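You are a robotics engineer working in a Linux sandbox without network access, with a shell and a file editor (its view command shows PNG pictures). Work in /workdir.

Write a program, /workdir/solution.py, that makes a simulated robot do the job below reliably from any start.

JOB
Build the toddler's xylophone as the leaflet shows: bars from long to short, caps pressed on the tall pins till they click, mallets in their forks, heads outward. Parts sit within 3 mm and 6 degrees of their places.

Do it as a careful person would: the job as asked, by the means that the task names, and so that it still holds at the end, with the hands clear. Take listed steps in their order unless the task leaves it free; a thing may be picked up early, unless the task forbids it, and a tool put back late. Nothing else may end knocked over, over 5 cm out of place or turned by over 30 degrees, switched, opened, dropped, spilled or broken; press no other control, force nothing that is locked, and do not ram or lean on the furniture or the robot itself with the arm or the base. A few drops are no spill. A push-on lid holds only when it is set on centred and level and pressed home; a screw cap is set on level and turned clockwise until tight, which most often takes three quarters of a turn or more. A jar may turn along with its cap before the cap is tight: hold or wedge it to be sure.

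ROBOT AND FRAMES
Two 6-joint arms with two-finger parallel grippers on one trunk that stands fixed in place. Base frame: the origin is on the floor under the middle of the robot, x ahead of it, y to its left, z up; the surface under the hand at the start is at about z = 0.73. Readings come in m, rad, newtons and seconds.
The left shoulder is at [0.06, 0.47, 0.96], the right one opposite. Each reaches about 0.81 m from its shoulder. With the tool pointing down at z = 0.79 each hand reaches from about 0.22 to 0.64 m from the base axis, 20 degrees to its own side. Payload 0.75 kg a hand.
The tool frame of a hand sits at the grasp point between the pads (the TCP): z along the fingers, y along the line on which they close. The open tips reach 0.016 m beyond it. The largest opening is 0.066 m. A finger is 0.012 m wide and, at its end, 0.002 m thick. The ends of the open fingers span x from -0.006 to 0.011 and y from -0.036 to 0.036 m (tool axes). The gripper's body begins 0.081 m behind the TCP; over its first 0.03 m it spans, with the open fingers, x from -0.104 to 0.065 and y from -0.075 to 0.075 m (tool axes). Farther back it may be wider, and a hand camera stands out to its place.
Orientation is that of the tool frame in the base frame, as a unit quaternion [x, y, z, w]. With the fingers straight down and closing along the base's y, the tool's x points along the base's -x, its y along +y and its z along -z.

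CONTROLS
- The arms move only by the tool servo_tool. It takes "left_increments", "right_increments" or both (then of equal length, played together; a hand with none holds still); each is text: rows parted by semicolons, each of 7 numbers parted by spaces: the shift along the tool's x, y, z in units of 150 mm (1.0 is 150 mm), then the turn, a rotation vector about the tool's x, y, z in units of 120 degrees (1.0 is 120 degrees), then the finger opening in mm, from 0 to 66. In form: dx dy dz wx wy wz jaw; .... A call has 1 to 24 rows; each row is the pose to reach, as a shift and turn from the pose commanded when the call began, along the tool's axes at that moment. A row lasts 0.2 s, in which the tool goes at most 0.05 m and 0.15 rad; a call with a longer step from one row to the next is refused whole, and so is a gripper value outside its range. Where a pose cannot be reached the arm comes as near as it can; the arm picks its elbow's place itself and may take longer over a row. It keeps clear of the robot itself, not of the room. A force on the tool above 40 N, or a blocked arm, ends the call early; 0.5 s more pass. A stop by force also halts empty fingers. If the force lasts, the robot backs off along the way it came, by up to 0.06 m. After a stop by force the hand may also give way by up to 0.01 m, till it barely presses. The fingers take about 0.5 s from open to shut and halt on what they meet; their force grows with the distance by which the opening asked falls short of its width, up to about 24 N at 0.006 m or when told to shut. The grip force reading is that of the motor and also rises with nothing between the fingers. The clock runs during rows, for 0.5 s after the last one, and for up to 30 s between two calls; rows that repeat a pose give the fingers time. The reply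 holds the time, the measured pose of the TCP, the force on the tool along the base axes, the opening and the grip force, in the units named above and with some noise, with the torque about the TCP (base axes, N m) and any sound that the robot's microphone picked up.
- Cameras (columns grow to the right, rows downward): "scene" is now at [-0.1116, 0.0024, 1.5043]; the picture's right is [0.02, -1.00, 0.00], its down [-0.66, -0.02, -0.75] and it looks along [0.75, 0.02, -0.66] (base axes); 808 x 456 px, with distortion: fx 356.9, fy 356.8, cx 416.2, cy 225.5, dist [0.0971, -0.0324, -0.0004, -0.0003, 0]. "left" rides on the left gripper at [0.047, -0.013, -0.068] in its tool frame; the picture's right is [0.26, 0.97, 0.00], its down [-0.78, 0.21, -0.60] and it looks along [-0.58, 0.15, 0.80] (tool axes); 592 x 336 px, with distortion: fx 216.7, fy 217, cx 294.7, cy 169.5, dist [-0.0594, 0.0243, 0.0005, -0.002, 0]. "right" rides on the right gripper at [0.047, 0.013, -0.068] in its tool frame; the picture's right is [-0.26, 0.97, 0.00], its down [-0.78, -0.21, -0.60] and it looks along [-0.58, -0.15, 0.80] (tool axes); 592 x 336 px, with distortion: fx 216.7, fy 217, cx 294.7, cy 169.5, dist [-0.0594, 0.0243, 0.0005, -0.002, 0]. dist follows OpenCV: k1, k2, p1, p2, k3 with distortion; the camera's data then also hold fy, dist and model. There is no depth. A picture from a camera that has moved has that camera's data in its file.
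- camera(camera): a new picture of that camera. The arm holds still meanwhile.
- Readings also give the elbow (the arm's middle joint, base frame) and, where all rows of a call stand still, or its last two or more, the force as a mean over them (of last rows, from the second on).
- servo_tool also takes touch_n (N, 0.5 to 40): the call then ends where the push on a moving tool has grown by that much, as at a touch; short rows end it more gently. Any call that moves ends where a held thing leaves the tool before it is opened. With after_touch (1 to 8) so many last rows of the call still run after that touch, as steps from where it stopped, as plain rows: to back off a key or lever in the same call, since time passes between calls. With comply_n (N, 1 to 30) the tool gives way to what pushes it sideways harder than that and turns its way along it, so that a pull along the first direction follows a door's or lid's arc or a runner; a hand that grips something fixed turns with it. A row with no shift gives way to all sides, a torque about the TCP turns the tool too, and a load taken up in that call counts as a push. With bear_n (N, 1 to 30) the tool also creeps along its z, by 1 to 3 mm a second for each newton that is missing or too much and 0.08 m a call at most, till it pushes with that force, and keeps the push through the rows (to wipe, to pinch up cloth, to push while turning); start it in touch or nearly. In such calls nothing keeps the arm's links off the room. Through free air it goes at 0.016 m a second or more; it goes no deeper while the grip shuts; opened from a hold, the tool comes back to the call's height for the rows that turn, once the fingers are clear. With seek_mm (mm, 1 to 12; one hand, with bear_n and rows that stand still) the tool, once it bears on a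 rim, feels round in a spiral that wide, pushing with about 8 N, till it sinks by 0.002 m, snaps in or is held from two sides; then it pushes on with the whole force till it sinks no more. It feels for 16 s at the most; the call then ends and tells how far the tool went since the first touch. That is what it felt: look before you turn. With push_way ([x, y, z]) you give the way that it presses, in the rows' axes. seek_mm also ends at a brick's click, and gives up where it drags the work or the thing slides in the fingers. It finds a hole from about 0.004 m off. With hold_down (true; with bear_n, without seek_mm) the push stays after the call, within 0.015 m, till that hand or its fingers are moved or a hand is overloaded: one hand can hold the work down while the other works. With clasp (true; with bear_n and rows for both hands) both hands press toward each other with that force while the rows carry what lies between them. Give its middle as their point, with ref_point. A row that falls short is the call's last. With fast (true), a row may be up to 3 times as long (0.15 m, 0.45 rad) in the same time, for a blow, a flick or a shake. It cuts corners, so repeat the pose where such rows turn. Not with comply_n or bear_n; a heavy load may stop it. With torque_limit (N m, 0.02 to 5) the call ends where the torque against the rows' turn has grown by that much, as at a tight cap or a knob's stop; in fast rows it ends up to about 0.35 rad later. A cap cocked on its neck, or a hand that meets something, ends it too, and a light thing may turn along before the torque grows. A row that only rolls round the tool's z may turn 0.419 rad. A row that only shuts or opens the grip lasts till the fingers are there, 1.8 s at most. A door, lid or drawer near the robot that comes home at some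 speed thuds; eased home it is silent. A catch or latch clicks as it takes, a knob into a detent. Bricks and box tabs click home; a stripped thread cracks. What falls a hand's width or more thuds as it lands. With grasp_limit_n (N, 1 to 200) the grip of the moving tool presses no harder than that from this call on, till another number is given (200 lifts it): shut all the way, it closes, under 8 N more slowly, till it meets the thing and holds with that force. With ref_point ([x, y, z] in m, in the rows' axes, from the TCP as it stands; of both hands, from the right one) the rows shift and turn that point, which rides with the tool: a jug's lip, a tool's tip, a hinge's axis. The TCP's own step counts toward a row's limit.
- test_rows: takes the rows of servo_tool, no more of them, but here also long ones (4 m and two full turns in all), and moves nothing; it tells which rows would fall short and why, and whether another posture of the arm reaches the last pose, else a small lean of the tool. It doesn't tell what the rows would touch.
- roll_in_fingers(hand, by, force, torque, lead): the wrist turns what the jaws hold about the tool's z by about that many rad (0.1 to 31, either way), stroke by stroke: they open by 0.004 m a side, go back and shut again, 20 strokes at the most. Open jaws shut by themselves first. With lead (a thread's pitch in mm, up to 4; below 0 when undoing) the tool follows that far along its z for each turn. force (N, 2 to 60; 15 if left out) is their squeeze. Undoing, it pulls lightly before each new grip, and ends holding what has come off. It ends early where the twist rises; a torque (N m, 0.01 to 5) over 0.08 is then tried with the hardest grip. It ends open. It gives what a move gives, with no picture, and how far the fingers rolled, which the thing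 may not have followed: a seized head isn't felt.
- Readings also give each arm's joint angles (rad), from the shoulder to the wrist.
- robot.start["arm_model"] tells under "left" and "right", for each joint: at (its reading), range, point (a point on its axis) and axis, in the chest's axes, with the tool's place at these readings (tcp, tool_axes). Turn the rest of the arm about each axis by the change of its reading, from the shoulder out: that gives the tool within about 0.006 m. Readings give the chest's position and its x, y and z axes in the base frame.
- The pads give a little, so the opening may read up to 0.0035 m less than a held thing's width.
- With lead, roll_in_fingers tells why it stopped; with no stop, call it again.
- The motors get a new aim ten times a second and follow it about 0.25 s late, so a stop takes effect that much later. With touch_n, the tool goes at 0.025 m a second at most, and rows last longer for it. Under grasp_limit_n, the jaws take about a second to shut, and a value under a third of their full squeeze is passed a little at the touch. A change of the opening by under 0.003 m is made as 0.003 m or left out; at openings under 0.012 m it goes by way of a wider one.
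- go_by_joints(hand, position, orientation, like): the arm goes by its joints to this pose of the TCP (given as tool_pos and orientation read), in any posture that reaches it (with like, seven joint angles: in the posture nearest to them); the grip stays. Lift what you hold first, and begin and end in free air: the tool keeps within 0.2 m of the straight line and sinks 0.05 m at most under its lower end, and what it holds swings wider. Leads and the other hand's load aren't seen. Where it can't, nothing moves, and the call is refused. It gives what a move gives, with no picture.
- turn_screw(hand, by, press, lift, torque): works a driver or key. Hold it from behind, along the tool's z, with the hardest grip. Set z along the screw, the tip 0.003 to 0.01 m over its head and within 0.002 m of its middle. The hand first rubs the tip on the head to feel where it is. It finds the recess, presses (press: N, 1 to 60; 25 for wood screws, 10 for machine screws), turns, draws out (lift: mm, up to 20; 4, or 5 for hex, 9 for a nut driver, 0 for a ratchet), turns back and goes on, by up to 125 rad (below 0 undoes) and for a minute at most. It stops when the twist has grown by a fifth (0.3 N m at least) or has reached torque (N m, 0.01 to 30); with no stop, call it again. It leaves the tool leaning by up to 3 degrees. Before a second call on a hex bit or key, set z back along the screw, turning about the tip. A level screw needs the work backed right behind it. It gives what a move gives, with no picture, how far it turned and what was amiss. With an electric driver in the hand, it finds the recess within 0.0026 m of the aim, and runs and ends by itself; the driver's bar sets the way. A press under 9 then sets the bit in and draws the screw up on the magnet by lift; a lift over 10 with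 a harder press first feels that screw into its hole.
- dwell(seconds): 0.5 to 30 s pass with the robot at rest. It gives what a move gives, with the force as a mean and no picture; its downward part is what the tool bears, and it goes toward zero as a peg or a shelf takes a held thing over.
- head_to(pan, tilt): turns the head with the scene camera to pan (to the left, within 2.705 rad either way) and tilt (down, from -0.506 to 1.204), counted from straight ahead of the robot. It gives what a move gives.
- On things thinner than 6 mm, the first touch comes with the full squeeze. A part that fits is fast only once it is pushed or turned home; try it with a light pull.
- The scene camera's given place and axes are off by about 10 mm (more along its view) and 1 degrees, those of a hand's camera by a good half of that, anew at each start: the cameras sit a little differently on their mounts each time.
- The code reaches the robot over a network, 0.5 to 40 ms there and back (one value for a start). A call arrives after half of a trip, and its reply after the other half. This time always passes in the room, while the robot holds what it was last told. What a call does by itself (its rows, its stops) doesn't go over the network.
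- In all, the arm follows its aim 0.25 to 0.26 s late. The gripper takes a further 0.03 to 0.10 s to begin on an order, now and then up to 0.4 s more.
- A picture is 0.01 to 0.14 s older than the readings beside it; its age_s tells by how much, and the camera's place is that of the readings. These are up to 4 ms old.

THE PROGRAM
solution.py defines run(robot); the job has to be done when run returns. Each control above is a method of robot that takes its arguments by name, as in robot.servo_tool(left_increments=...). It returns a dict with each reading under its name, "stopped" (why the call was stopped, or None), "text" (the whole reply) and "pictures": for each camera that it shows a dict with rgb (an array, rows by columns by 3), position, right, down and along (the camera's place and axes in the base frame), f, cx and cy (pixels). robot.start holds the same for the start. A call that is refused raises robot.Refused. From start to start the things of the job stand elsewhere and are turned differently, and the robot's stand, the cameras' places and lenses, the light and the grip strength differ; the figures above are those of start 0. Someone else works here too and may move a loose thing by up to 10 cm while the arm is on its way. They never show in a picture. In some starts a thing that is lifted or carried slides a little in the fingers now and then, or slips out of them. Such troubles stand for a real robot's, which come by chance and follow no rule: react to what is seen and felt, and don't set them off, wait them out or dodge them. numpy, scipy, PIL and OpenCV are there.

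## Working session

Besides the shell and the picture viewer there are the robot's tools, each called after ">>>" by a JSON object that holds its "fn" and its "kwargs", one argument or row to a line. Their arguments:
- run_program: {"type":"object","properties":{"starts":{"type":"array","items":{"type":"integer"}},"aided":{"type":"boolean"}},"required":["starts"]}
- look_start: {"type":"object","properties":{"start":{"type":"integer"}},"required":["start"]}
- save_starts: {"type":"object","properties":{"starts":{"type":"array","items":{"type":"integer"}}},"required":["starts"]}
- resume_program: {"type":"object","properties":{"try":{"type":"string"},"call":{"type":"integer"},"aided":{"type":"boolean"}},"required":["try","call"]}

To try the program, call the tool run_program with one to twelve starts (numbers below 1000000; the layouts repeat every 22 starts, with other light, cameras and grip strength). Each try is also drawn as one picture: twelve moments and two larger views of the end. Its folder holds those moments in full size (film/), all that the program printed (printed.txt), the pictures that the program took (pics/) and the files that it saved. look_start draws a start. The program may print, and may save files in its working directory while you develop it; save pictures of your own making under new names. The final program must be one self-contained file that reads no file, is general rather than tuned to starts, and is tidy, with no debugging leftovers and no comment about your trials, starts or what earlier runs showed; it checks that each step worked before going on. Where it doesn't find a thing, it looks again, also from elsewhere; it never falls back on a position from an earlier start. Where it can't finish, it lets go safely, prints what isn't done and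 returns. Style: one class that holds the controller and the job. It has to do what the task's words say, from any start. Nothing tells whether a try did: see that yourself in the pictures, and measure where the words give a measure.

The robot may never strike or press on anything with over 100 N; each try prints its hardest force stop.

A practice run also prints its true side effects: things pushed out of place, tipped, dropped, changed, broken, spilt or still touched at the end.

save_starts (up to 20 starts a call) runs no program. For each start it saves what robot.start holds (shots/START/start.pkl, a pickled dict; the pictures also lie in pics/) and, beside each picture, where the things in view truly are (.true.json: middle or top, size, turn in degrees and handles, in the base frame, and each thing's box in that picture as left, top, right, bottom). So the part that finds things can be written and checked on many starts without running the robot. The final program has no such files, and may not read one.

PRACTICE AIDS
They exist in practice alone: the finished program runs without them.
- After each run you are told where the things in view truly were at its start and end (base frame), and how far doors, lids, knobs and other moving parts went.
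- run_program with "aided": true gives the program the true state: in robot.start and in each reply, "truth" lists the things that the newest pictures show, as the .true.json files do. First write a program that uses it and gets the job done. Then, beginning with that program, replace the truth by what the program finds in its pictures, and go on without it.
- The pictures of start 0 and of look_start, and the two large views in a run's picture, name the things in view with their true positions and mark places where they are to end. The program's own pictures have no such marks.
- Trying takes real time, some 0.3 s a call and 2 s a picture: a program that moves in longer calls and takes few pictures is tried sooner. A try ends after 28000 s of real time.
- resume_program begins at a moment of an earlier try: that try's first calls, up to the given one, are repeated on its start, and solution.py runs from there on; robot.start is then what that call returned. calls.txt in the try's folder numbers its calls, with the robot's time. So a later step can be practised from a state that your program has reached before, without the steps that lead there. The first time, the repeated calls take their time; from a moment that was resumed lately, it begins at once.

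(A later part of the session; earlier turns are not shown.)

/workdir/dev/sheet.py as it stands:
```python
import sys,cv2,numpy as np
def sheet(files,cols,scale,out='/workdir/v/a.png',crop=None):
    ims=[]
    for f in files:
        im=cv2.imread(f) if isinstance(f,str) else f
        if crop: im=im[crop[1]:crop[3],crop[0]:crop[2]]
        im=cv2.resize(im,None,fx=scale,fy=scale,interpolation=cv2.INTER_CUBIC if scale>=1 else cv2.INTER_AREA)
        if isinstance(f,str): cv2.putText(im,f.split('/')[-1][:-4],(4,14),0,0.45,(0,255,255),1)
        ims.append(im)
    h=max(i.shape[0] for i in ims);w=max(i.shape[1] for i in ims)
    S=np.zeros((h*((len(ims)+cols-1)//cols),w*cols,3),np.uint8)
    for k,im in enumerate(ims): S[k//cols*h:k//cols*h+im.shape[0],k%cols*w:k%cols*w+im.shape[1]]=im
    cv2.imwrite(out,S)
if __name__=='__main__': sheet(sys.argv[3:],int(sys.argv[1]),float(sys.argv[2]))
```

>>> {"fn": "run_program", "kwargs": {
  "starts": [55,56,57,59,60,61,62,63,64,65,66,68]
}}

```text
start 55: the program ran to its end; ended at 1654 s after 932 calls; force stops 0; side effects: none; picture: runs/025_start55/film.png
truly, at the start (base frame, m): xylophone frame middle [0.521, 0.015, 0.766], turned -90.0 degrees; red tone bar middle [0.595, -0.276, 0.744], turned -88.0 degrees; orange tone bar middle [0.595, 0.25, 0.744], turned -93.0 degrees; yellow tone bar middle [0.563, 0.448, 0.744], turned -90.0 degrees; green tone bar middle [0.593, -0.44, 0.744], turned -89.0 degrees; teal tone bar middle [0.595, -0.22, 0.744], turned -88.0 degrees; blue tone bar middle [0.595, 0.362, 0.744], turned -93.0 degrees; purple tone bar middle [0.451, -0.383, 0.744], turned 45.0 degrees; pink tone bar middle [0.595, 0.306, 0.744], turned -91.0 degrees; xylophone mallet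 middle [0.676, 0.112, 0.755], turned 90.0 degrees; xylophone mallet middle [0.676, -0.083, 0.755], turned -90.0 degrees; pin cap middle [0.444, 0.334, 0.746], turned 162.0 degrees; pin cap middle [0.338, -0.369, 0.738], turned 114.0 degrees; pin cap middle [0.471, 0.403, 0.746], turned 7.0 degrees; pin cap middle [0.562, -0.392, 0.746], turned -19.0 degrees; pin cap middle [0.468, 0.285, 0.746], turned 81.0 degrees
truly, at the end (base frame, m): xylophone frame middle [0.566, 0.138, 0.766], turned -106.0 degrees; red tone bar middle [0.634, 0.279, 0.778], turned -107.0 degrees; orange tone bar middle [0.622, 0.236, 0.778], turned 74.0 degrees; yellow tone bar middle [0.61, 0.194, 0.778], turned 74.0 degrees; green tone bar middle [0.599, 0.151, 0.778], turned 74.0 degrees; teal tone bar middle [0.587, 0.109, 0.778], turned -106.0 degrees; blue tone bar middle [0.577, 0.066, 0.778], turned 74.0 degrees; purple tone bar middle [0.565, 0.024, 0.778], turned 74.0 degrees; pink tone bar middle [0.553, -0.019, 0.778], turned -106.0 degrees; xylophone mallet middle [0.691, 0.131, 0.755], turned 88.0 degrees; xylophone mallet middle [0.687, -0.063, 0.755], turned -91.0 degrees; pin cap middle [0.636, 0.142, 0.792], turned -48.0 degrees; pin cap middle [0.678, 0.267, 0.792], turned 119.0 degrees; pin cap middle [0.663, 0.226, 0.792], turned -37.0 degrees; pin cap middle [0.609, 0.058, 0.792], turned -90.0 degrees; pin cap middle [0.623, 0.1, 0.792], turned 15.0 degrees
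undone 3

start 56: the program ran to its end; ended at 1589 s after 942 calls; force stops 0; side effects: none; picture: runs/025_start56/film.png
truly, at the start (base frame, m): xylophone frame middle [0.521, -0.035, 0.766], turned -90.0 degrees; red tone bar middle [0.595, -0.326, 0.744], turned -88.0 degrees; orange tone bar middle [0.595, 0.2, 0.744], turned -93.0 degrees; yellow tone bar middle [0.539, 0.374, 0.744], turned 178.0 degrees; green tone bar middle [0.441, -0.434, 0.744], turned -174.0 degrees; teal tone bar middle [0.595, -0.27, 0.744], turned -88.0 degrees; blue tone bar middle [0.711, 0.319, 0.744], turned 17.0 degrees; purple tone bar middle [0.561, -0.496, 0.744], turned -171.0 degrees; pink tone bar middle [0.618, 0.291, 0.744], turned -12.0 degrees; xylophone mallet middle [0.676, 0.062, 0.755], turned 90.0 degrees; xylophone mallet middle [0.675, -0.133, 0.755], turned -90.0 degrees; pin cap middle [0.347, 0.031, 0.737], turned 55.0 degrees; pin cap middle [0.709, -0.362, 0.746], turned 4.0 degrees; pin cap middle [0.49, 0.214, 0.746], turned -155.0 degrees; pin cap middle [0.626, -0.479, 0.746], turned -161.0 degrees; pin cap middle [0.389, 0.0, 0.746], turned 91.0 degrees
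truly, at the end (base frame, m): xylophone frame middle [0.521, -0.035, 0.766], turned -90.0 degrees; red tone bar middle [0.55, 0.118, 0.778], turned -90.0 degrees; orange tone bar middle [0.549, 0.075, 0.778], turned -90.0 degrees; yellow tone bar middle [0.55, 0.03, 0.778], turned 90.0 degrees; green tone bar middle [0.55, -0.014, 0.778], turned 90.0 degrees; teal tone bar middle [0.55, -0.058, 0.778], turned -90.0 degrees; blue tone bar middle [0.55, -0.102, 0.778], turned -90.0 degrees; purple tone bar middle [0.55, -0.146, 0.778], turned -90.0 degrees; pink tone bar middle [0.55, -0.189, 0.778], turned 90.0 degrees; xylophone mallet middle [0.442, 0.063, 0.769], turned 90.0 degrees; xylophone mallet middle [0.617, -0.142, 0.749], turned -91.0 degrees; pin cap middle [0.589, 0.031, 0.792], turned -136.0 degrees; pin cap middle [0.582, -0.145, 0.792], turned 14.0 degrees; pin cap middle [0.592, 0.075, 0.792], turned -46.0 degrees; pin cap middle [0.581, -0.189, 0.792], turned -76.0 degrees; pin cap middle [0.588, -0.013, 0.792], turned 101.0 degrees
undone 1

start 57: the program ran to its end; ended at 2470 s after 1463 calls; force stops 0; side effects: none; picture: runs/025_start57/film.png
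truly, at the start (base frame, m): xylophone frame middle [0.521, -0.035, 0.766], turned -90.0 degrees; red tone bar middle [0.401, -0.393, 0.744], turned -93.0 degrees; orange tone bar middle [0.679, 0.211, 0.744], turned -90.0 degrees; yellow tone bar middle [0.58, 0.401, 0.744], turned -132.0 degrees; green tone bar middle [0.595, -0.382, 0.744], turned -91.0 degrees; teal tone bar middle [0.566, -0.27, 0.744], turned -100.0 degrees; blue tone bar middle [0.441, 0.379, 0.744], turned 105.0 degrees; purple tone bar middle [0.595, -0.512, 0.735], turned -90.0 degrees; pink tone bar middle [0.595, 0.256, 0.744], turned -91.0 degrees; xylophone mallet middle [0.676, 0.062, 0.755], turned 90.0 degrees; xylophone mallet middle [0.675, -0.133, 0.755], turned -90.0 degrees; pin cap middle [0.369, 0.167, 0.737], turned -55.0 degrees; pin cap middle [0.418, -0.351, 0.746], turned -47.0 degrees; pin cap middle [0.665, 0.403, 0.746], turned 32.0 degrees; pin cap middle [0.368, -0.274, 0.737], turned 32.0 degrees; pin cap middle [0.401, 0.005, 0.746], turned -31.0 degrees
truly, at the end (base frame, m): xylophone frame middle [0.52, -0.035, 0.766], turned -90.0 degrees; red tone bar middle [0.549, 0.12, 0.778], turned 90.0 degrees; orange tone bar middle [0.548, 0.074, 0.778], turned -90.0 degrees; yellow tone bar middle [0.548, 0.03, 0.778], turned -90.0 degrees; green tone bar middle [0.549, -0.014, 0.778], turned 90.0 degrees; teal tone bar middle [0.55, -0.056, 0.778], turned -90.0 degrees; blue tone bar middle [0.55, -0.102, 0.778], turned -90.0 degrees; purple tone bar middle [0.55, -0.145, 0.778], turned 89.0 degrees; pink tone bar middle [0.549, -0.189, 0.778], turned -88.0 degrees; xylophone mallet middle [0.44, 0.062, 0.769], turned 90.0 degrees; xylophone mallet middle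 [0.441, -0.133, 0.769], turned -90.0 degrees; pin cap middle [0.59, 0.075, 0.792], turned -67.0 degrees; pin cap middle [0.581, -0.145, 0.792], turned 145.0 degrees; pin cap middle [0.592, 0.119, 0.792], turned 9.0 degrees; pin cap middle [0.585, -0.057, 0.792], turned 150.0 degrees; pin cap middle [0.587, -0.013, 0.792], turned -47.0 degrees
undone 0

start 59: the program ran to its end; ended at 1247 s after 745 calls; force stops 0; side effects: none; picture: runs/025_start59/film.png
truly, at the start (base frame, m): xylophone frame middle [0.521, 0.015, 0.766], turned -90.0 degrees; red tone bar middle [0.595, -0.276, 0.744], turned -88.0 degrees; orange tone bar middle [0.595, 0.25, 0.744], turned -93.0 degrees; yellow tone bar middle [0.648, 0.445, 0.744], turned 57.0 degrees; green tone bar middle [0.595, -0.332, 0.744], turned -91.0 degrees; teal tone bar middle [0.595, -0.22, 0.744], turned -88.0 degrees; blue tone bar middle [0.729, 0.351, 0.743], turned -94.0 degrees; purple tone bar middle [0.517, -0.444, 0.744], turned -88.0 degrees; pink tone bar middle [0.517, 0.382, 0.744], turned 25.0 degrees; xylophone mallet middle [0.676, 0.112, 0.755], turned 90.0 degrees; xylophone mallet middle [0.676, -0.083, 0.755], turned -90.0 degrees; pin cap middle [0.683, 0.289, 0.746], turned 61.0 degrees; pin cap middle [0.604, -0.472, 0.737], turned 59.0 degrees; pin cap middle [0.709, 0.255, 0.746], turned -172.0 degrees; pin cap middle [0.719, -0.269, 0.746], turned -12.0 degrees; pin cap middle [0.384, 0.091, 0.746], turned -73.0 degrees
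truly, at the end (base frame, m): xylophone frame middle [0.521, 0.015, 0.766], turned -90.0 degrees; red tone bar middle [0.55, 0.168, 0.778], turned -90.0 degrees; orange tone bar middle [0.55, 0.124, 0.778], turned -90.0 degrees; yellow tone bar middle [0.55, 0.08, 0.778], turned 90.0 degrees; green tone bar middle [0.55, 0.036, 0.778], turned 90.0 degrees; teal tone bar middle [0.549, -0.008, 0.778], turned -90.0 degrees; blue tone bar middle [0.549, -0.052, 0.778], turned 90.0 degrees; purple tone bar middle [0.55, -0.096, 0.778], turned 90.0 degrees; pink tone bar middle [0.55, -0.14, 0.778], turned -90.0 degrees; xylophone mallet middle [0.442, 0.111, 0.769], turned 90.0 degrees; xylophone mallet middle [0.442, -0.084, 0.769], turned -90.0 degrees; pin cap middle [0.591, 0.125, 0.792], turned 92.0 degrees; pin cap middle [0.581, -0.139, 0.792], turned 71.0 degrees; pin cap middle [0.589, 0.081, 0.792], turned -157.0 degrees; pin cap middle [0.584, -0.051, 0.792], turned 22.0 degrees; pin cap middle [0.588, 0.037, 0.792], turned -100.0 degrees
undone 0

start 60: the program ran to its end; ended at 6302 s after 3708 calls; force stops 0; side effects: none; picture: runs/025_start60/film.png
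truly, at the start (base frame, m): xylophone frame middle [0.521, 0.015, 0.766], turned -90.0 degrees; red tone bar middle [0.478, -0.386, 0.744], turned 178.0 degrees; orange tone bar middle [0.595, 0.25, 0.744], turned -93.0 degrees; yellow tone bar middle [0.6, 0.462, 0.744], turned -167.0 degrees; green tone bar middle [0.679, -0.378, 0.744], turned -99.0 degrees; teal tone bar middle [0.551, -0.275, 0.744], turned 11.0 degrees; blue tone bar middle [0.678, 0.407, 0.744], turned -173.0 degrees; purple tone bar middle [0.539, -0.428, 0.744], turned -177.0 degrees; pink tone bar middle [0.454, 0.444, 0.744], turned -112.0 degrees; xylophone mallet middle [0.676, 0.112, 0.755], turned 90.0 degrees; xylophone mallet middle [0.676, -0.083, 0.755], turned -90.0 degrees; pin cap middle [0.588, 0.294, 0.746], turned 60.0 degrees; pin cap middle [0.383, -0.275, 0.746], turned 159.0 degrees; pin cap middle [0.366, 0.05, 0.737], turned 159.0 degrees; pin cap middle [0.367, -0.198, 0.737], turned -167.0 degrees; pin cap middle [0.682, 0.307, 0.746], turned 1.0 degrees
truly, at the end (base frame, m): xylophone frame middle [0.519, 0.015, 0.766], turned -90.0 degrees; red tone bar middle [0.548, 0.169, 0.778], turned 90.0 degrees; orange tone bar middle [0.548, 0.125, 0.778], turned -90.0 degrees; yellow tone bar middle [0.548, 0.081, 0.778], turned 91.0 degrees; green tone bar middle [0.547, 0.036, 0.778], turned 90.0 degrees; teal tone bar middle [0.549, -0.008, 0.778], turned -90.0 degrees; blue tone bar middle [0.548, -0.052, 0.778], turned -89.0 degrees; purple tone bar middle [0.55, -0.095, 0.778], turned 90.0 degrees; pink tone bar middle [0.55, -0.14, 0.778], turned 90.0 degrees; xylophone mallet middle [0.441, -0.085, 0.769], turned -90.0 degrees; xylophone mallet middle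 [0.439, 0.112, 0.769], turned 90.0 degrees; pin cap middle [0.589, 0.125, 0.792], turned 148.0 degrees; pin cap middle [0.581, -0.095, 0.792], turned -162.0 degrees; pin cap middle [0.586, 0.037, 0.792], turned 131.0 degrees; pin cap middle [0.585, -0.007, 0.792], turned -103.0 degrees; pin cap middle [0.591, 0.169, 0.792], turned -44.0 degrees
undone 0

start 61: the program ran to its end; ended at 6826 s after 4065 calls; force stops 0; side effects: none; picture: runs/025_start61/film.png
truly, at the start (base frame, m): xylophone frame middle [0.521, -0.035, 0.766], turned -90.0 degrees; red tone bar middle [0.646, -0.512, 0.743], turned -171.0 degrees; orange tone bar middle [0.595, 0.2, 0.744], turned -93.0 degrees; yellow tone bar middle [0.651, 0.401, 0.744], turned 91.0 degrees; green tone bar middle [0.535, -0.39, 0.744], turned -89.0 degrees; teal tone bar middle [0.595, -0.27, 0.744], turned -88.0 degrees; blue tone bar middle [0.595, 0.312, 0.744], turned -93.0 degrees; purple tone bar middle [0.531, -0.457, 0.744], turned -108.0 degrees; pink tone bar middle [0.595, 0.256, 0.744], turned -91.0 degrees; xylophone mallet middle [0.676, 0.062, 0.755], turned 90.0 degrees; xylophone mallet middle [0.675, -0.133, 0.755], turned -90.0 degrees; pin cap middle [0.436, 0.281, 0.746], turned 28.0 degrees; pin cap middle [0.616, -0.312, 0.746], turned 36.0 degrees; pin cap middle [0.441, 0.358, 0.746], turned -11.0 degrees; pin cap middle [0.411, -0.282, 0.746], turned 46.0 degrees; pin cap middle [0.489, 0.34, 0.746], turned -27.0 degrees
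truly, at the end (base frame, m): xylophone frame middle [0.52, -0.035, 0.766], turned -90.0 degrees; red tone bar middle [0.548, 0.119, 0.778], turned -90.0 degrees; orange tone bar middle [0.548, 0.075, 0.778], turned -90.0 degrees; yellow tone bar middle [0.548, 0.03, 0.778], turned 90.0 degrees; green tone bar middle [0.548, -0.014, 0.778], turned 90.0 degrees; teal tone bar middle [0.549, -0.057, 0.778], turned -90.0 degrees; blue tone bar middle [0.549, -0.101, 0.778], turned -90.0 degrees; purple tone bar middle [0.55, -0.146, 0.778], turned 90.0 degrees; pink tone bar middle [0.55, -0.19, 0.778], turned -90.0 degrees; xylophone mallet middle [0.515, 0.042, 0.793], turned 95.0 degrees; xylophone mallet middle [0.441, 0.062, 0.769], turned 90.0 degrees; pin cap middle [0.588, 0.031, 0.792], turned 132.0 degrees; pin cap middle [0.581, -0.145, 0.792], turned -164.0 degrees; pin cap middle [0.593, 0.119, 0.792], turned -14.0 degrees; pin cap middle [0.585, -0.057, 0.792], turned 14.0 degrees; pin cap middle [0.59, 0.075, 0.792], turned -134.0 degrees
undone 1

start 62: the program ran to its end; ended at 1003 s after 532 calls; force stops 0; side effects: none; picture: runs/025_start62/film.png
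truly, at the start (base frame, m): xylophone frame middle [0.521, -0.035, 0.766], turned -90.0 degrees; red tone bar middle [0.58, -0.328, 0.744], turned 95.0 degrees; orange tone bar middle [0.571, 0.246, 0.744], turned -97.0 degrees; yellow tone bar middle [0.589, 0.422, 0.744], turned 128.0 degrees; green tone bar middle [0.532, -0.514, 0.735], turned 87.0 degrees; teal tone bar middle [0.716, -0.343, 0.744], turned 179.0 degrees; blue tone bar middle [0.623, 0.195, 0.744], turned -94.0 degrees; purple tone bar middle [0.502, -0.406, 0.744], turned 51.0 degrees; pink tone bar middle [0.391, 0.325, 0.744], turned -140.0 degrees; xylophone mallet middle [0.676, 0.063, 0.755], turned 90.0 degrees; xylophone mallet middle [0.676, -0.133, 0.755], turned -90.0 degrees; pin cap middle [0.466, 0.366, 0.746], turned -44.0 degrees; pin cap middle [0.59, -0.446, 0.746], turned 133.0 degrees; pin cap middle [0.707, 0.256, 0.746], turned -130.0 degrees; pin cap middle [0.658, -0.469, 0.746], turned -51.0 degrees; pin cap middle [0.382, 0.131, 0.746], turned -112.0 degrees
truly, at the end (base frame, m): xylophone frame middle [0.531, 0.196, 0.766], turned -86.0 degrees; red tone bar middle [0.549, 0.353, 0.778], turned -86.0 degrees; orange tone bar middle [0.553, 0.329, 0.778], turned -86.0 degrees; yellow tone bar middle [0.555, 0.263, 0.778], turned 94.0 degrees; green tone bar middle [0.558, 0.219, 0.778], turned -86.0 degrees; teal tone bar middle [0.561, 0.175, 0.778], turned 94.0 degrees; blue tone bar middle [0.566, 0.132, 0.778], turned -86.0 degrees; purple tone bar middle [0.569, 0.088, 0.778], turned -86.0 degrees; pink tone bar middle [0.572, 0.044, 0.778], turned 94.0 degrees; xylophone mallet middle [0.732, 0.16, 0.755], turned 85.0 degrees; xylophone mallet middle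 [0.716, -0.035, 0.755], turned -95.0 degrees; pin cap middle [0.549, 0.48, 0.746], turned -49.0 degrees; pin cap middle [0.604, -0.34, 0.746], turned 128.0 degrees; pin cap middle [0.78, 0.35, 0.746], turned -135.0 degrees; pin cap middle [0.67, -0.368, 0.746], turned -56.0 degrees; pin cap middle [0.328, 0.145, 0.738], turned 94.0 degrees
undone 11

start 63: the program ran to its end; ended at 1973 s after 1217 calls; force stops 0; side effects: none; picture: runs/025_start63/film.png
truly, at the start (base frame, m): xylophone frame middle [0.521, 0.015, 0.766], turned -90.0 degrees; red tone bar middle [0.595, -0.276, 0.744], turned -88.0 degrees; orange tone bar middle [0.595, 0.25, 0.744], turned -93.0 degrees; yellow tone bar middle [0.409, 0.339, 0.744], turned 85.0 degrees; green tone bar middle [0.595, -0.332, 0.744], turned -91.0 degrees; teal tone bar middle [0.595, -0.22, 0.744], turned -88.0 degrees; blue tone bar middle [0.646, 0.426, 0.744], turned -139.0 degrees; purple tone bar middle [0.464, -0.4, 0.744], turned 77.0 degrees; pink tone bar middle [0.595, 0.306, 0.744], turned -91.0 degrees; xylophone mallet middle [0.676, 0.113, 0.755], turned 90.0 degrees; xylophone mallet middle [0.676, -0.083, 0.755], turned -90.0 degrees; pin cap middle [0.558, 0.407, 0.746], turned -103.0 degrees; pin cap middle [0.419, -0.318, 0.746], turned -137.0 degrees; pin cap middle [0.504, 0.295, 0.746], turned 179.0 degrees; pin cap middle [0.732, -0.286, 0.737], turned -135.0 degrees; pin cap middle [0.694, 0.348, 0.746], turned 87.0 degrees
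truly, at the end (base frame, m): xylophone frame middle [0.521, 0.015, 0.766], turned -90.0 degrees; red tone bar middle [0.55, 0.169, 0.778], turned -90.0 degrees; orange tone bar middle [0.55, 0.124, 0.778], turned -90.0 degrees; yellow tone bar middle [0.549, 0.08, 0.778], turned -90.0 degrees; green tone bar middle [0.55, 0.036, 0.778], turned -90.0 degrees; teal tone bar middle [0.55, -0.008, 0.778], turned -90.0 degrees; blue tone bar middle [0.323, -0.036, 0.742], turned -136.0 degrees; purple tone bar middle [0.55, -0.096, 0.778], turned -90.0 degrees; pink tone bar middle [0.55, -0.139, 0.778], turned 90.0 degrees; xylophone mallet middle [0.676, 0.113, 0.755], turned 90.0 degrees; xylophone mallet middle [0.676, -0.083, 0.755], turned -90.0 degrees; pin cap middle [0.558, 0.407, 0.746], turned -103.0 degrees; pin cap middle [0.419, -0.318, 0.746], turned -137.0 degrees; pin cap middle [0.504, 0.295, 0.746], turned 179.0 degrees; pin cap middle [0.694, 0.348, 0.746], turned 87.0 degrees; pin cap middle [0.461, -0.228, 0.746], turned -123.0 degrees
undone 11

start 64: the program ran to its end; ended at 1843 s after 1014 calls; force stops 0; side effects: none; picture: runs/025_start64/film.png
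truly, at the start (base frame, m): xylophone frame middle [0.521, -0.035, 0.766], turned -90.0 degrees; red tone bar middle [0.424, -0.39, 0.744], turned 100.0 degrees; orange tone bar middle [0.595, 0.2, 0.744], turned -93.0 degrees; yellow tone bar middle [0.573, 0.421, 0.744], turned 37.0 degrees; green tone bar middle [0.595, -0.382, 0.744], turned -91.0 degrees; teal tone bar middle [0.595, -0.27, 0.744], turned -88.0 degrees; blue tone bar middle [0.676, 0.267, 0.744], turned -70.0 degrees; purple tone bar middle [0.658, -0.466, 0.744], turned 48.0 degrees; pink tone bar middle [0.704, 0.358, 0.744], turned 93.0 degrees; xylophone mallet middle [0.676, 0.063, 0.755], turned 90.0 degrees; xylophone mallet middle [0.676, -0.133, 0.755], turned -90.0 degrees; pin cap middle [0.396, 0.107, 0.746], turned 116.0 degrees; pin cap middle [0.43, -0.33, 0.746], turned -25.0 degrees; pin cap middle [0.452, 0.297, 0.746], turned 169.0 degrees; pin cap middle [0.691, -0.342, 0.746], turned 165.0 degrees; pin cap middle [0.396, 0.322, 0.746], turned -34.0 degrees
truly, at the end (base frame, m): xylophone frame middle [0.516, 0.066, 0.766], turned -100.0 degrees; red tone bar middle [0.571, 0.213, 0.778], turned -100.0 degrees; orange tone bar middle [0.564, 0.169, 0.778], turned -100.0 degrees; yellow tone bar middle [0.555, 0.126, 0.778], turned -100.0 degrees; green tone bar middle [0.548, 0.083, 0.778], turned 81.0 degrees; teal tone bar middle [0.541, 0.04, 0.778], turned -100.0 degrees; blue tone bar middle [0.534, -0.004, 0.778], turned -100.0 degrees; purple tone bar middle [0.528, -0.047, 0.778], turned 80.0 degrees; pink tone bar middle [0.52, -0.091, 0.778], turned 81.0 degrees; xylophone mallet middle [0.676, 0.063, 0.755], turned 90.0 degrees; xylophone mallet middle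 [0.676, -0.132, 0.755], turned -90.0 degrees; pin cap middle [0.594, 0.12, 0.792], turned 59.0 degrees; pin cap middle [0.558, -0.053, 0.792], turned 27.0 degrees; pin cap middle [0.522, 0.266, 0.747], turned 118.0 degrees; pin cap middle [0.614, 0.206, 0.792], turned 30.0 degrees; pin cap middle [0.604, 0.163, 0.792], turned 7.0 degrees
undone 3

start 65: the program ran to its end; ended at 5490 s after 3155 calls; force stops 0; side effects: none; picture: runs/025_start65/film.png
truly, at the start (base frame, m): xylophone frame middle [0.521, -0.035, 0.766], turned -90.0 degrees; red tone bar middle [0.693, -0.457, 0.744], turned -62.0 degrees; orange tone bar middle [0.726, 0.305, 0.743], turned -172.0 degrees; yellow tone bar middle [0.561, 0.199, 0.744], turned 96.0 degrees; green tone bar middle [0.595, -0.382, 0.744], turned -91.0 degrees; teal tone bar middle [0.595, -0.27, 0.744], turned -88.0 degrees; blue tone bar middle [0.619, 0.372, 0.744], turned -79.0 degrees; purple tone bar middle [0.495, -0.49, 0.744], turned 148.0 degrees; pink tone bar middle [0.595, 0.256, 0.744], turned -91.0 degrees; xylophone mallet middle [0.676, 0.062, 0.755], turned 90.0 degrees; xylophone mallet middle [0.675, -0.133, 0.755], turned -90.0 degrees; pin cap middle [0.37, 0.103, 0.737], turned 143.0 degrees; pin cap middle [0.397, -0.359, 0.746], turned -90.0 degrees; pin cap middle [0.369, 0.047, 0.737], turned -148.0 degrees; pin cap middle [0.44, -0.278, 0.746], turned 139.0 degrees; pin cap middle [0.396, 0.236, 0.746], turned -90.0 degrees
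truly, at the end (base frame, m): xylophone frame middle [0.52, -0.036, 0.766], turned -90.0 degrees; red tone bar middle [0.55, 0.117, 0.778], turned -90.0 degrees; orange tone bar middle [0.548, 0.073, 0.778], turned -90.0 degrees; yellow tone bar middle [0.549, 0.029, 0.778], turned 90.0 degrees; green tone bar middle [0.549, -0.015, 0.778], turned 90.0 degrees; teal tone bar middle [0.549, -0.059, 0.778], turned -90.0 degrees; blue tone bar middle [0.549, -0.103, 0.778], turned 90.0 degrees; purple tone bar middle [0.549, -0.146, 0.778], turned -90.0 degrees; pink tone bar middle [0.549, -0.19, 0.778], turned 90.0 degrees; xylophone mallet middle [0.675, 0.062, 0.755], turned 90.0 degrees; xylophone mallet middle [0.675, -0.133, 0.755], turned -90.0 degrees; pin cap middle [0.585, -0.059, 0.792], turned -16.0 degrees; pin cap middle [0.58, -0.147, 0.792], turned -39.0 degrees; pin cap middle [0.587, -0.015, 0.792], turned -13.0 degrees; pin cap middle [0.561, -0.103, 0.761], turned -149.0 degrees; pin cap middle [0.588, 0.029, 0.792], turned 93.0 degrees
undone 4

start 66: the program ran to its end; ended at 1389 s after 838 calls; force stops 0; side effects: none; picture: runs/025_start66/film.png
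truly, at the start (base frame, m): xylophone frame middle [0.521, -0.035, 0.766], turned -90.0 degrees; red tone bar middle [0.595, -0.326, 0.744], turned -88.0 degrees; orange tone bar middle [0.595, 0.2, 0.744], turned -93.0 degrees; yellow tone bar middle [0.575, 0.417, 0.744], turned 69.0 degrees; green tone bar middle [0.595, -0.382, 0.744], turned -91.0 degrees; teal tone bar middle [0.595, -0.27, 0.744], turned -88.0 degrees; blue tone bar middle [0.485, 0.322, 0.744], turned -69.0 degrees; purple tone bar middle [0.611, -0.467, 0.744], turned 119.0 degrees; pink tone bar middle [0.697, 0.343, 0.744], turned -98.0 degrees; xylophone mallet middle [0.676, 0.062, 0.755], turned 90.0 degrees; xylophone mallet middle [0.675, -0.133, 0.755], turned -90.0 degrees; pin cap middle [0.683, 0.271, 0.746], turned 70.0 degrees; pin cap middle [0.391, -0.404, 0.746], turned -65.0 degrees; pin cap middle [0.395, 0.183, 0.746], turned 4.0 degrees; pin cap middle [0.37, -0.296, 0.737], turned -21.0 degrees; pin cap middle [0.396, 0.224, 0.746], turned -126.0 degrees
truly, at the end (base frame, m): xylophone frame middle [0.521, -0.035, 0.766], turned -90.0 degrees; red tone bar middle [0.549, 0.118, 0.778], turned -90.0 degrees; orange tone bar middle [0.549, 0.075, 0.778], turned -90.0 degrees; yellow tone bar middle [0.548, 0.031, 0.778], turned 91.0 degrees; green tone bar middle [0.55, -0.014, 0.778], turned 90.0 degrees; teal tone bar middle [0.55, -0.058, 0.778], turned -90.0 degrees; blue tone bar middle [0.55, -0.102, 0.778], turned 90.0 degrees; purple tone bar middle [0.55, -0.146, 0.778], turned 89.0 degrees; pink tone bar middle [0.55, -0.19, 0.778], turned -90.0 degrees; xylophone mallet middle [0.442, 0.062, 0.769], turned 90.0 degrees; xylophone mallet middle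 [0.441, -0.134, 0.769], turned -90.0 degrees; pin cap middle [0.594, 0.118, 0.792], turned 102.0 degrees; pin cap middle [0.583, -0.102, 0.792], turned 59.0 degrees; pin cap middle [0.589, 0.03, 0.792], turned 138.0 degrees; pin cap middle [0.586, -0.058, 0.792], turned -4.0 degrees; pin cap middle [0.591, 0.074, 0.792], turned 135.0 degrees
undone 0

start 68: the program ran to its end; ended at 1468 s after 879 calls; force stops 0; side effects: none; picture: runs/025_start68/film.png
truly, at the start (base frame, m): xylophone frame middle [0.536, 0.015, 0.766], turned -89.0 degrees; red tone bar middle [0.595, -0.276, 0.744], turned -88.0 degrees; orange tone bar middle [0.595, 0.25, 0.744], turned -93.0 degrees; yellow tone bar middle [0.643, 0.408, 0.744], turned -86.0 degrees; green tone bar middle [0.595, -0.332, 0.744], turned -91.0 degrees; teal tone bar middle [0.595, -0.22, 0.744], turned -88.0 degrees; blue tone bar middle [0.641, 0.356, 0.744], turned -81.0 degrees; purple tone bar middle [0.578, -0.426, 0.744], turned -18.0 degrees; pink tone bar middle [0.459, 0.424, 0.744], turned -127.0 degrees; xylophone mallet middle [0.676, 0.113, 0.755], turned 90.0 degrees; xylophone mallet middle [0.676, -0.083, 0.755], turned -90.0 degrees; pin cap middle [0.733, 0.299, 0.737], turned 6.0 degrees; pin cap middle [0.463, -0.368, 0.746], turned -60.0 degrees; pin cap middle [0.506, 0.357, 0.746], turned -168.0 degrees; pin cap middle [0.476, -0.228, 0.746], turned 35.0 degrees; pin cap middle [0.395, 0.048, 0.746], turned 115.0 degrees
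truly, at the end (base frame, m): xylophone frame middle [0.539, 0.019, 0.766], turned -89.0 degrees; red tone bar middle [0.564, 0.174, 0.778], turned -90.0 degrees; orange tone bar middle [0.566, 0.129, 0.778], turned -89.0 degrees; yellow tone bar middle [0.566, 0.085, 0.778], turned -89.0 degrees; green tone bar middle [0.567, 0.042, 0.778], turned -89.0 degrees; teal tone bar middle [0.567, -0.003, 0.778], turned -89.0 degrees; blue tone bar middle [0.57, -0.045, 0.778], turned -89.0 degrees; purple tone bar middle [0.571, -0.09, 0.778], turned -89.0 degrees; pink tone bar middle [0.571, -0.135, 0.778], turned 91.0 degrees; xylophone mallet middle [0.459, 0.117, 0.769], turned 91.0 degrees; xylophone mallet middle [0.461, -0.079, 0.769], turned -89.0 degrees; pin cap middle [0.606, 0.087, 0.792], turned -37.0 degrees; pin cap middle [0.602, -0.089, 0.792], turned 80.0 degrees; pin cap middle [0.608, 0.131, 0.792], turned -144.0 degrees; pin cap middle [0.604, -0.001, 0.792], turned 5.0 degrees; pin cap middle [0.606, 0.043, 0.792], turned 177.0 degrees
undone 0
```

```bash
cd /workdir; for s in 55 62 64 68; do echo == $s; grep "SETBACK\|FAILED\|STOPPED\|EXC\|thud\|pop\|SHOVE\|DIG\|DUG" runs/025_start$s/o.txt | cut -c1-130 | awk '{k=$0; sub(/^[0-9]+ [0-9]+ /,"",k); if(k!=p)print; p=k}' | head -16; done
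```

```text
== 55
51 90 STOPPED servo_tool stopped in row 7 (right hand): the held thing left the tool; the commanded pose is now the measured one [
51 90 SETBACK a move was cut short: stopped in row 7 (right hand): the held thing left the tool; the commanded pose is now the mea
110 193 SETBACK DROP orange bar row 6 of 9 at [ 39.9 111.9  77.8]
119 210 SHOVE orange bar left [534.5 142.9  39.5   0.1  -0.2   2.9] [492.9 149.9  57.9] az -90 tilt 35 xz 0.57 way [-100.   173.2 
135 248 SETBACK no hand can take the orange bar there
160 285 FAILED the orange bar
411 720 SHOVE orange bar left [522.6 149.4  39.3   0.4   1.9 177.4] [481.  158.2  59.5] az -90 tilt 25 xz 0.42 way [100.  173.2   
458 822 SETBACK the cap isn't as it was
461 829 SETBACK no hand can take the cap there
475 866 SETBACK the cap isn't as it was
532 963 SETBACK DROP cap row 18 of 24 at [ -72.2 -118.5   98.2]
539 976 SETBACK the cap isn't as it was
815 1444 SETBACK DROP cap row 10 of 24 at [ -51.3 -152.2   99.3]
850 1498 SETBACK no hand can take the cap there
881 1550 FAILED the pink bar's cap
891 1565 SETBACK no hand can take the cap there
== 62
96 172 SETBACK DROP orange bar row 6 of 9 at [ 36.7 111.3  78.7]
103 182 SETBACK no hand can take the orange bar there
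133 232 FAILED the orange bar
159 275 SHOVE green bar right [ 531.2 -513.1   -3.7    0.2    0.   177.6] [ 569.4 -507.9   16.2] az -90 tilt 25 xz 0.42 way [-26. 
198 352 SHOVE teal bar right [ 714.1 -341.4    5.4   -0.1    0.1   89.4] [ 705.8 -382.    24.1] az 30 tilt 35 xz 0.57 way [-30. -5
250 447 STOPPED servo_tool stopped in row 9 (left hand): the held thing left the tool; the commanded pose is now the measured one 
250 447 SETBACK a move was cut short: stopped in row 9 (left hand): the held thing left the tool; the commanded pose is now the me
319 563 SETBACK DROP pink bar row 4 of 12 at [-164.5  197.9   86.3]
381 671 SHOVE orange bar left [537.   93.9  39.3  -0.2   0.3 178.9] [486.5  92.4  57.8] az 15 tilt 35 xz 0.57 way [-100.   173.2  
404 726 SHOVE orange bar left [503.9 153.   39.    0.1   0.1   0.5] [545.6 162.5  57.5] az -90 tilt 35 xz 0.57 way [-100.   173.2 
424 779 SHOVE orange bar left [454.9 206.   38.9  -0.7   0.2  10.1] [413.9 191.9  59.1] az 90 tilt 25 xz 0.42 way [100.  173.2   0
438 812 SETBACK the orange bar isn't as it was
444 821 SHOVE orange bar left [462.9 206.7  38.9  -4.   -0.7   9.3] [420.  206.9  58.6] az -75 tilt 25 xz 0.42 way [100.  173.2   
462 869 SETBACK no hand can take the orange bar there
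485 915 FAILED the orange bar
495 929 SETBACK no hand can take the orange bar there
== 64
99 168 SETBACK DROP orange bar row 6 of 9 at [ 36.7 110.4  80.1]
106 177 SHOVE orange bar left [546.3  90.8  39.8  -2.8  -0.2   0.5] [504.6  99.9  58.3] az -90 tilt 35 xz 0.57 way [  0. 200.   0.
144 285 SHOVE orange bar left [543.2 126.9  39.3  -0.2   0.5 177.2] [496.8 124.2  59.2] az 45 tilt 25 xz 0.42 way [  0. 200.   0.]
226 472 SETBACK the orange bar can't be found
366 722 SETBACK the teal bar isn't as it was
541 1020 KEY heard thud
542 1021 SETBACK DROP cap row 15 of 18 at [-129.4  174.4   32.6]
688 1272 SETBACK DROP cap row 19 of 24 at [  74.2 -192.8   84. ]
772 1422 SETBACK DROP cap row 12 of 24 at [-53.  199.1  95.8]
780 1437 SETBACK no hand can take the cap there
926 1685 FAILED the pink bar's cap
934 1696 SETBACK no hand can take the cap there
968 1759 FAILED the pink bar's cap
978 1779 SETBACK no hand can take the cap there
1012 1836 FAILED the pink bar's cap
== 68
66 122 KEY heard thud
67 123 SETBACK DROP red bar row 8 of 24 at [-209.9  -59.9  172.7]
175 293 SETBACK DROP green bar row 10 of 24 at [-193.5  -20.9  112.1]
206 345 STOPPED servo_tool stopped in row 7 (left hand): the held thing left the tool; the commanded pose is now the measured one 
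206 345 SETBACK a move was cut short: stopped in row 7 (left hand): the held thing left the tool; the commanded pose is now the me
244 407 SETBACK DROP teal bar row 3 of 10 at [  44.6 -130.8  120.5]
279 455 SETBACK DROP blue bar row 8 of 24 at [ 51.9 242.8 123.6]
435 717 SETBACK DROP cap row 5 of 12 at [  20.  -104.6  107.3]
481 788 SETBACK DROP cap row 7 of 10 at [73.2 66.2 80. ]
563 925 SETBACK DROP cap row 19 of 24 at [ 31.8 233.3  71.9]
570 934 SHOVE cap left [ 563.5  219.9    8.   126.4    2.  -126.4] [544.1 228.3  20.3] az -75 tilt 35 xz 0.57 way [30.   0.9  0. ]
583 964 SHOVE cap left [ 588.6  215.2    8.   126.     2.1 -126.6] [558.8 214.5  21.7] az 0 tilt 25 xz 0.42 way [36.   1.2  0. ] e
608 1009 SETBACK the cap isn't as it was
669 1109 SETBACK DROP cap row 3 of 10 at [ 57.9 286.6  84. ]
723 1206 SETBACK DROP cap row 10 of 16 at [  51.  -184.3  111.1]
785 1309 SETBACK DROP mallet row 2 of 10 at [ 77.4 154.  105.1]
```

```bash
cd /workdir; ls runs/025_start62/d | awk -F_ '$1>=96 && $1<=108' | xargs; ls runs/025_start64/d | awk -F_ '$1>=99 && $1<=112'| xargs;  ls runs/025_start55/d | awk -F_ '$1>=110 && $1<=124'| xargs; for s in 55:110:121 62:96:105 64:99:108; do IFS=: read a b c <<< $s; awk -v b=$b -v c=$c '$1>=b && $1<=c' runs/025_start$a/o.txt | cut -c1-170; done
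```

```text
101_frame.jpg 103_check.jpg 105_check.jpg 107_check.jpg
104_frame.jpg 106_check.jpg 109_check.jpg
115_frame.jpg 117_frame.jpg 119_check.jpg 122_check.jpg
110 193 SETBACK DROP orange bar row 6 of 9 at [ 39.9 111.9  77.8]
115 198   frame 115 0.89 445 [508.7  17.4  -0.1] corr [-0.3 -0.1 -0.4] sd [0.1 0.1 0.1]
117 205   frame 117 0.84 344 [509.8  16.3  -0.3] corr [-1.   0.9 -1.9] sd [0.1 0.1 0.1]
117 205 found orange bar [534.2 142.6  39.6   0.3  -0.1   2.7] 0.99 139
119 210   check orange bar [534.5 142.9  39.5   0.1  -0.2   2.9] d [ 0.3  0.2 -0.2] 0.85 106
119 210 SHOVE orange bar left [534.5 142.9  39.5   0.1  -0.2   2.9] [492.9 149.9  57.9] az -90 tilt 35 xz 0.57 way [-100.   173.2    0. ] end [434.5 316.1   5.5   0.    0
96 172 SETBACK DROP orange bar row 6 of 9 at [ 36.7 111.3  78.7]
101 177   frame 101 0.89 432 [514.3 -33.7   0.1] corr [-0.   0.1 -0.3] sd [0.1 0.1 0.1]
101 177 found orange bar [537.3  94.5  39.5   0.2   8.6 178.6] 0.99 127
103 182   check orange bar [537.4  94.5  39.3   0.2   4.6 178.8] d [ 0.1 -0.1 -0.2] 0.99 110
103 182 SETBACK no hand can take the orange bar there
105 185   check orange bar [537.3  94.6  39.6  -0.2   0.8 179. ] d [-0.1  0.1  0.3] 1.00 154
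105 185 SETBACK no hand can take the orange bar there
99 168 SETBACK DROP orange bar row 6 of 9 at [ 36.7 110.4  80.1]
104 173   frame 104 0.89 449 [523.  -35.9  -0.1] corr [ 0.3  0.3 -0.3] sd [0.1 0.1 0.1]
104 173 found orange bar [546.2  90.7  38.6  -4.4  -1.    0.4] 1.00 164
106 177   check orange bar [546.3  90.8  39.8  -2.8  -0.2   0.5] d [0.1 0.1 1.2] 1.00 135
106 177 SHOVE orange bar left [546.3  90.8  39.8  -2.8  -0.2   0.5] [504.6  99.9  58.3] az -90 tilt 35 xz 0.57 way [  0. 200.   0.] end [546.3 290.8   5.5   0.    0.    0
```

```bash
cd /workdir; python3 dev/sheet.py 2 0.6 runs/025_start55/d/117_frame.jpg runs/025_start55/d/119_check.jpg runs/025_start62/d/101_frame.jpg runs/025_start62/d/105_check.jpg runs/025_start64/d/104_frame.jpg runs/025_start64/d/106_check.jpg
```

```text
(no output)
```

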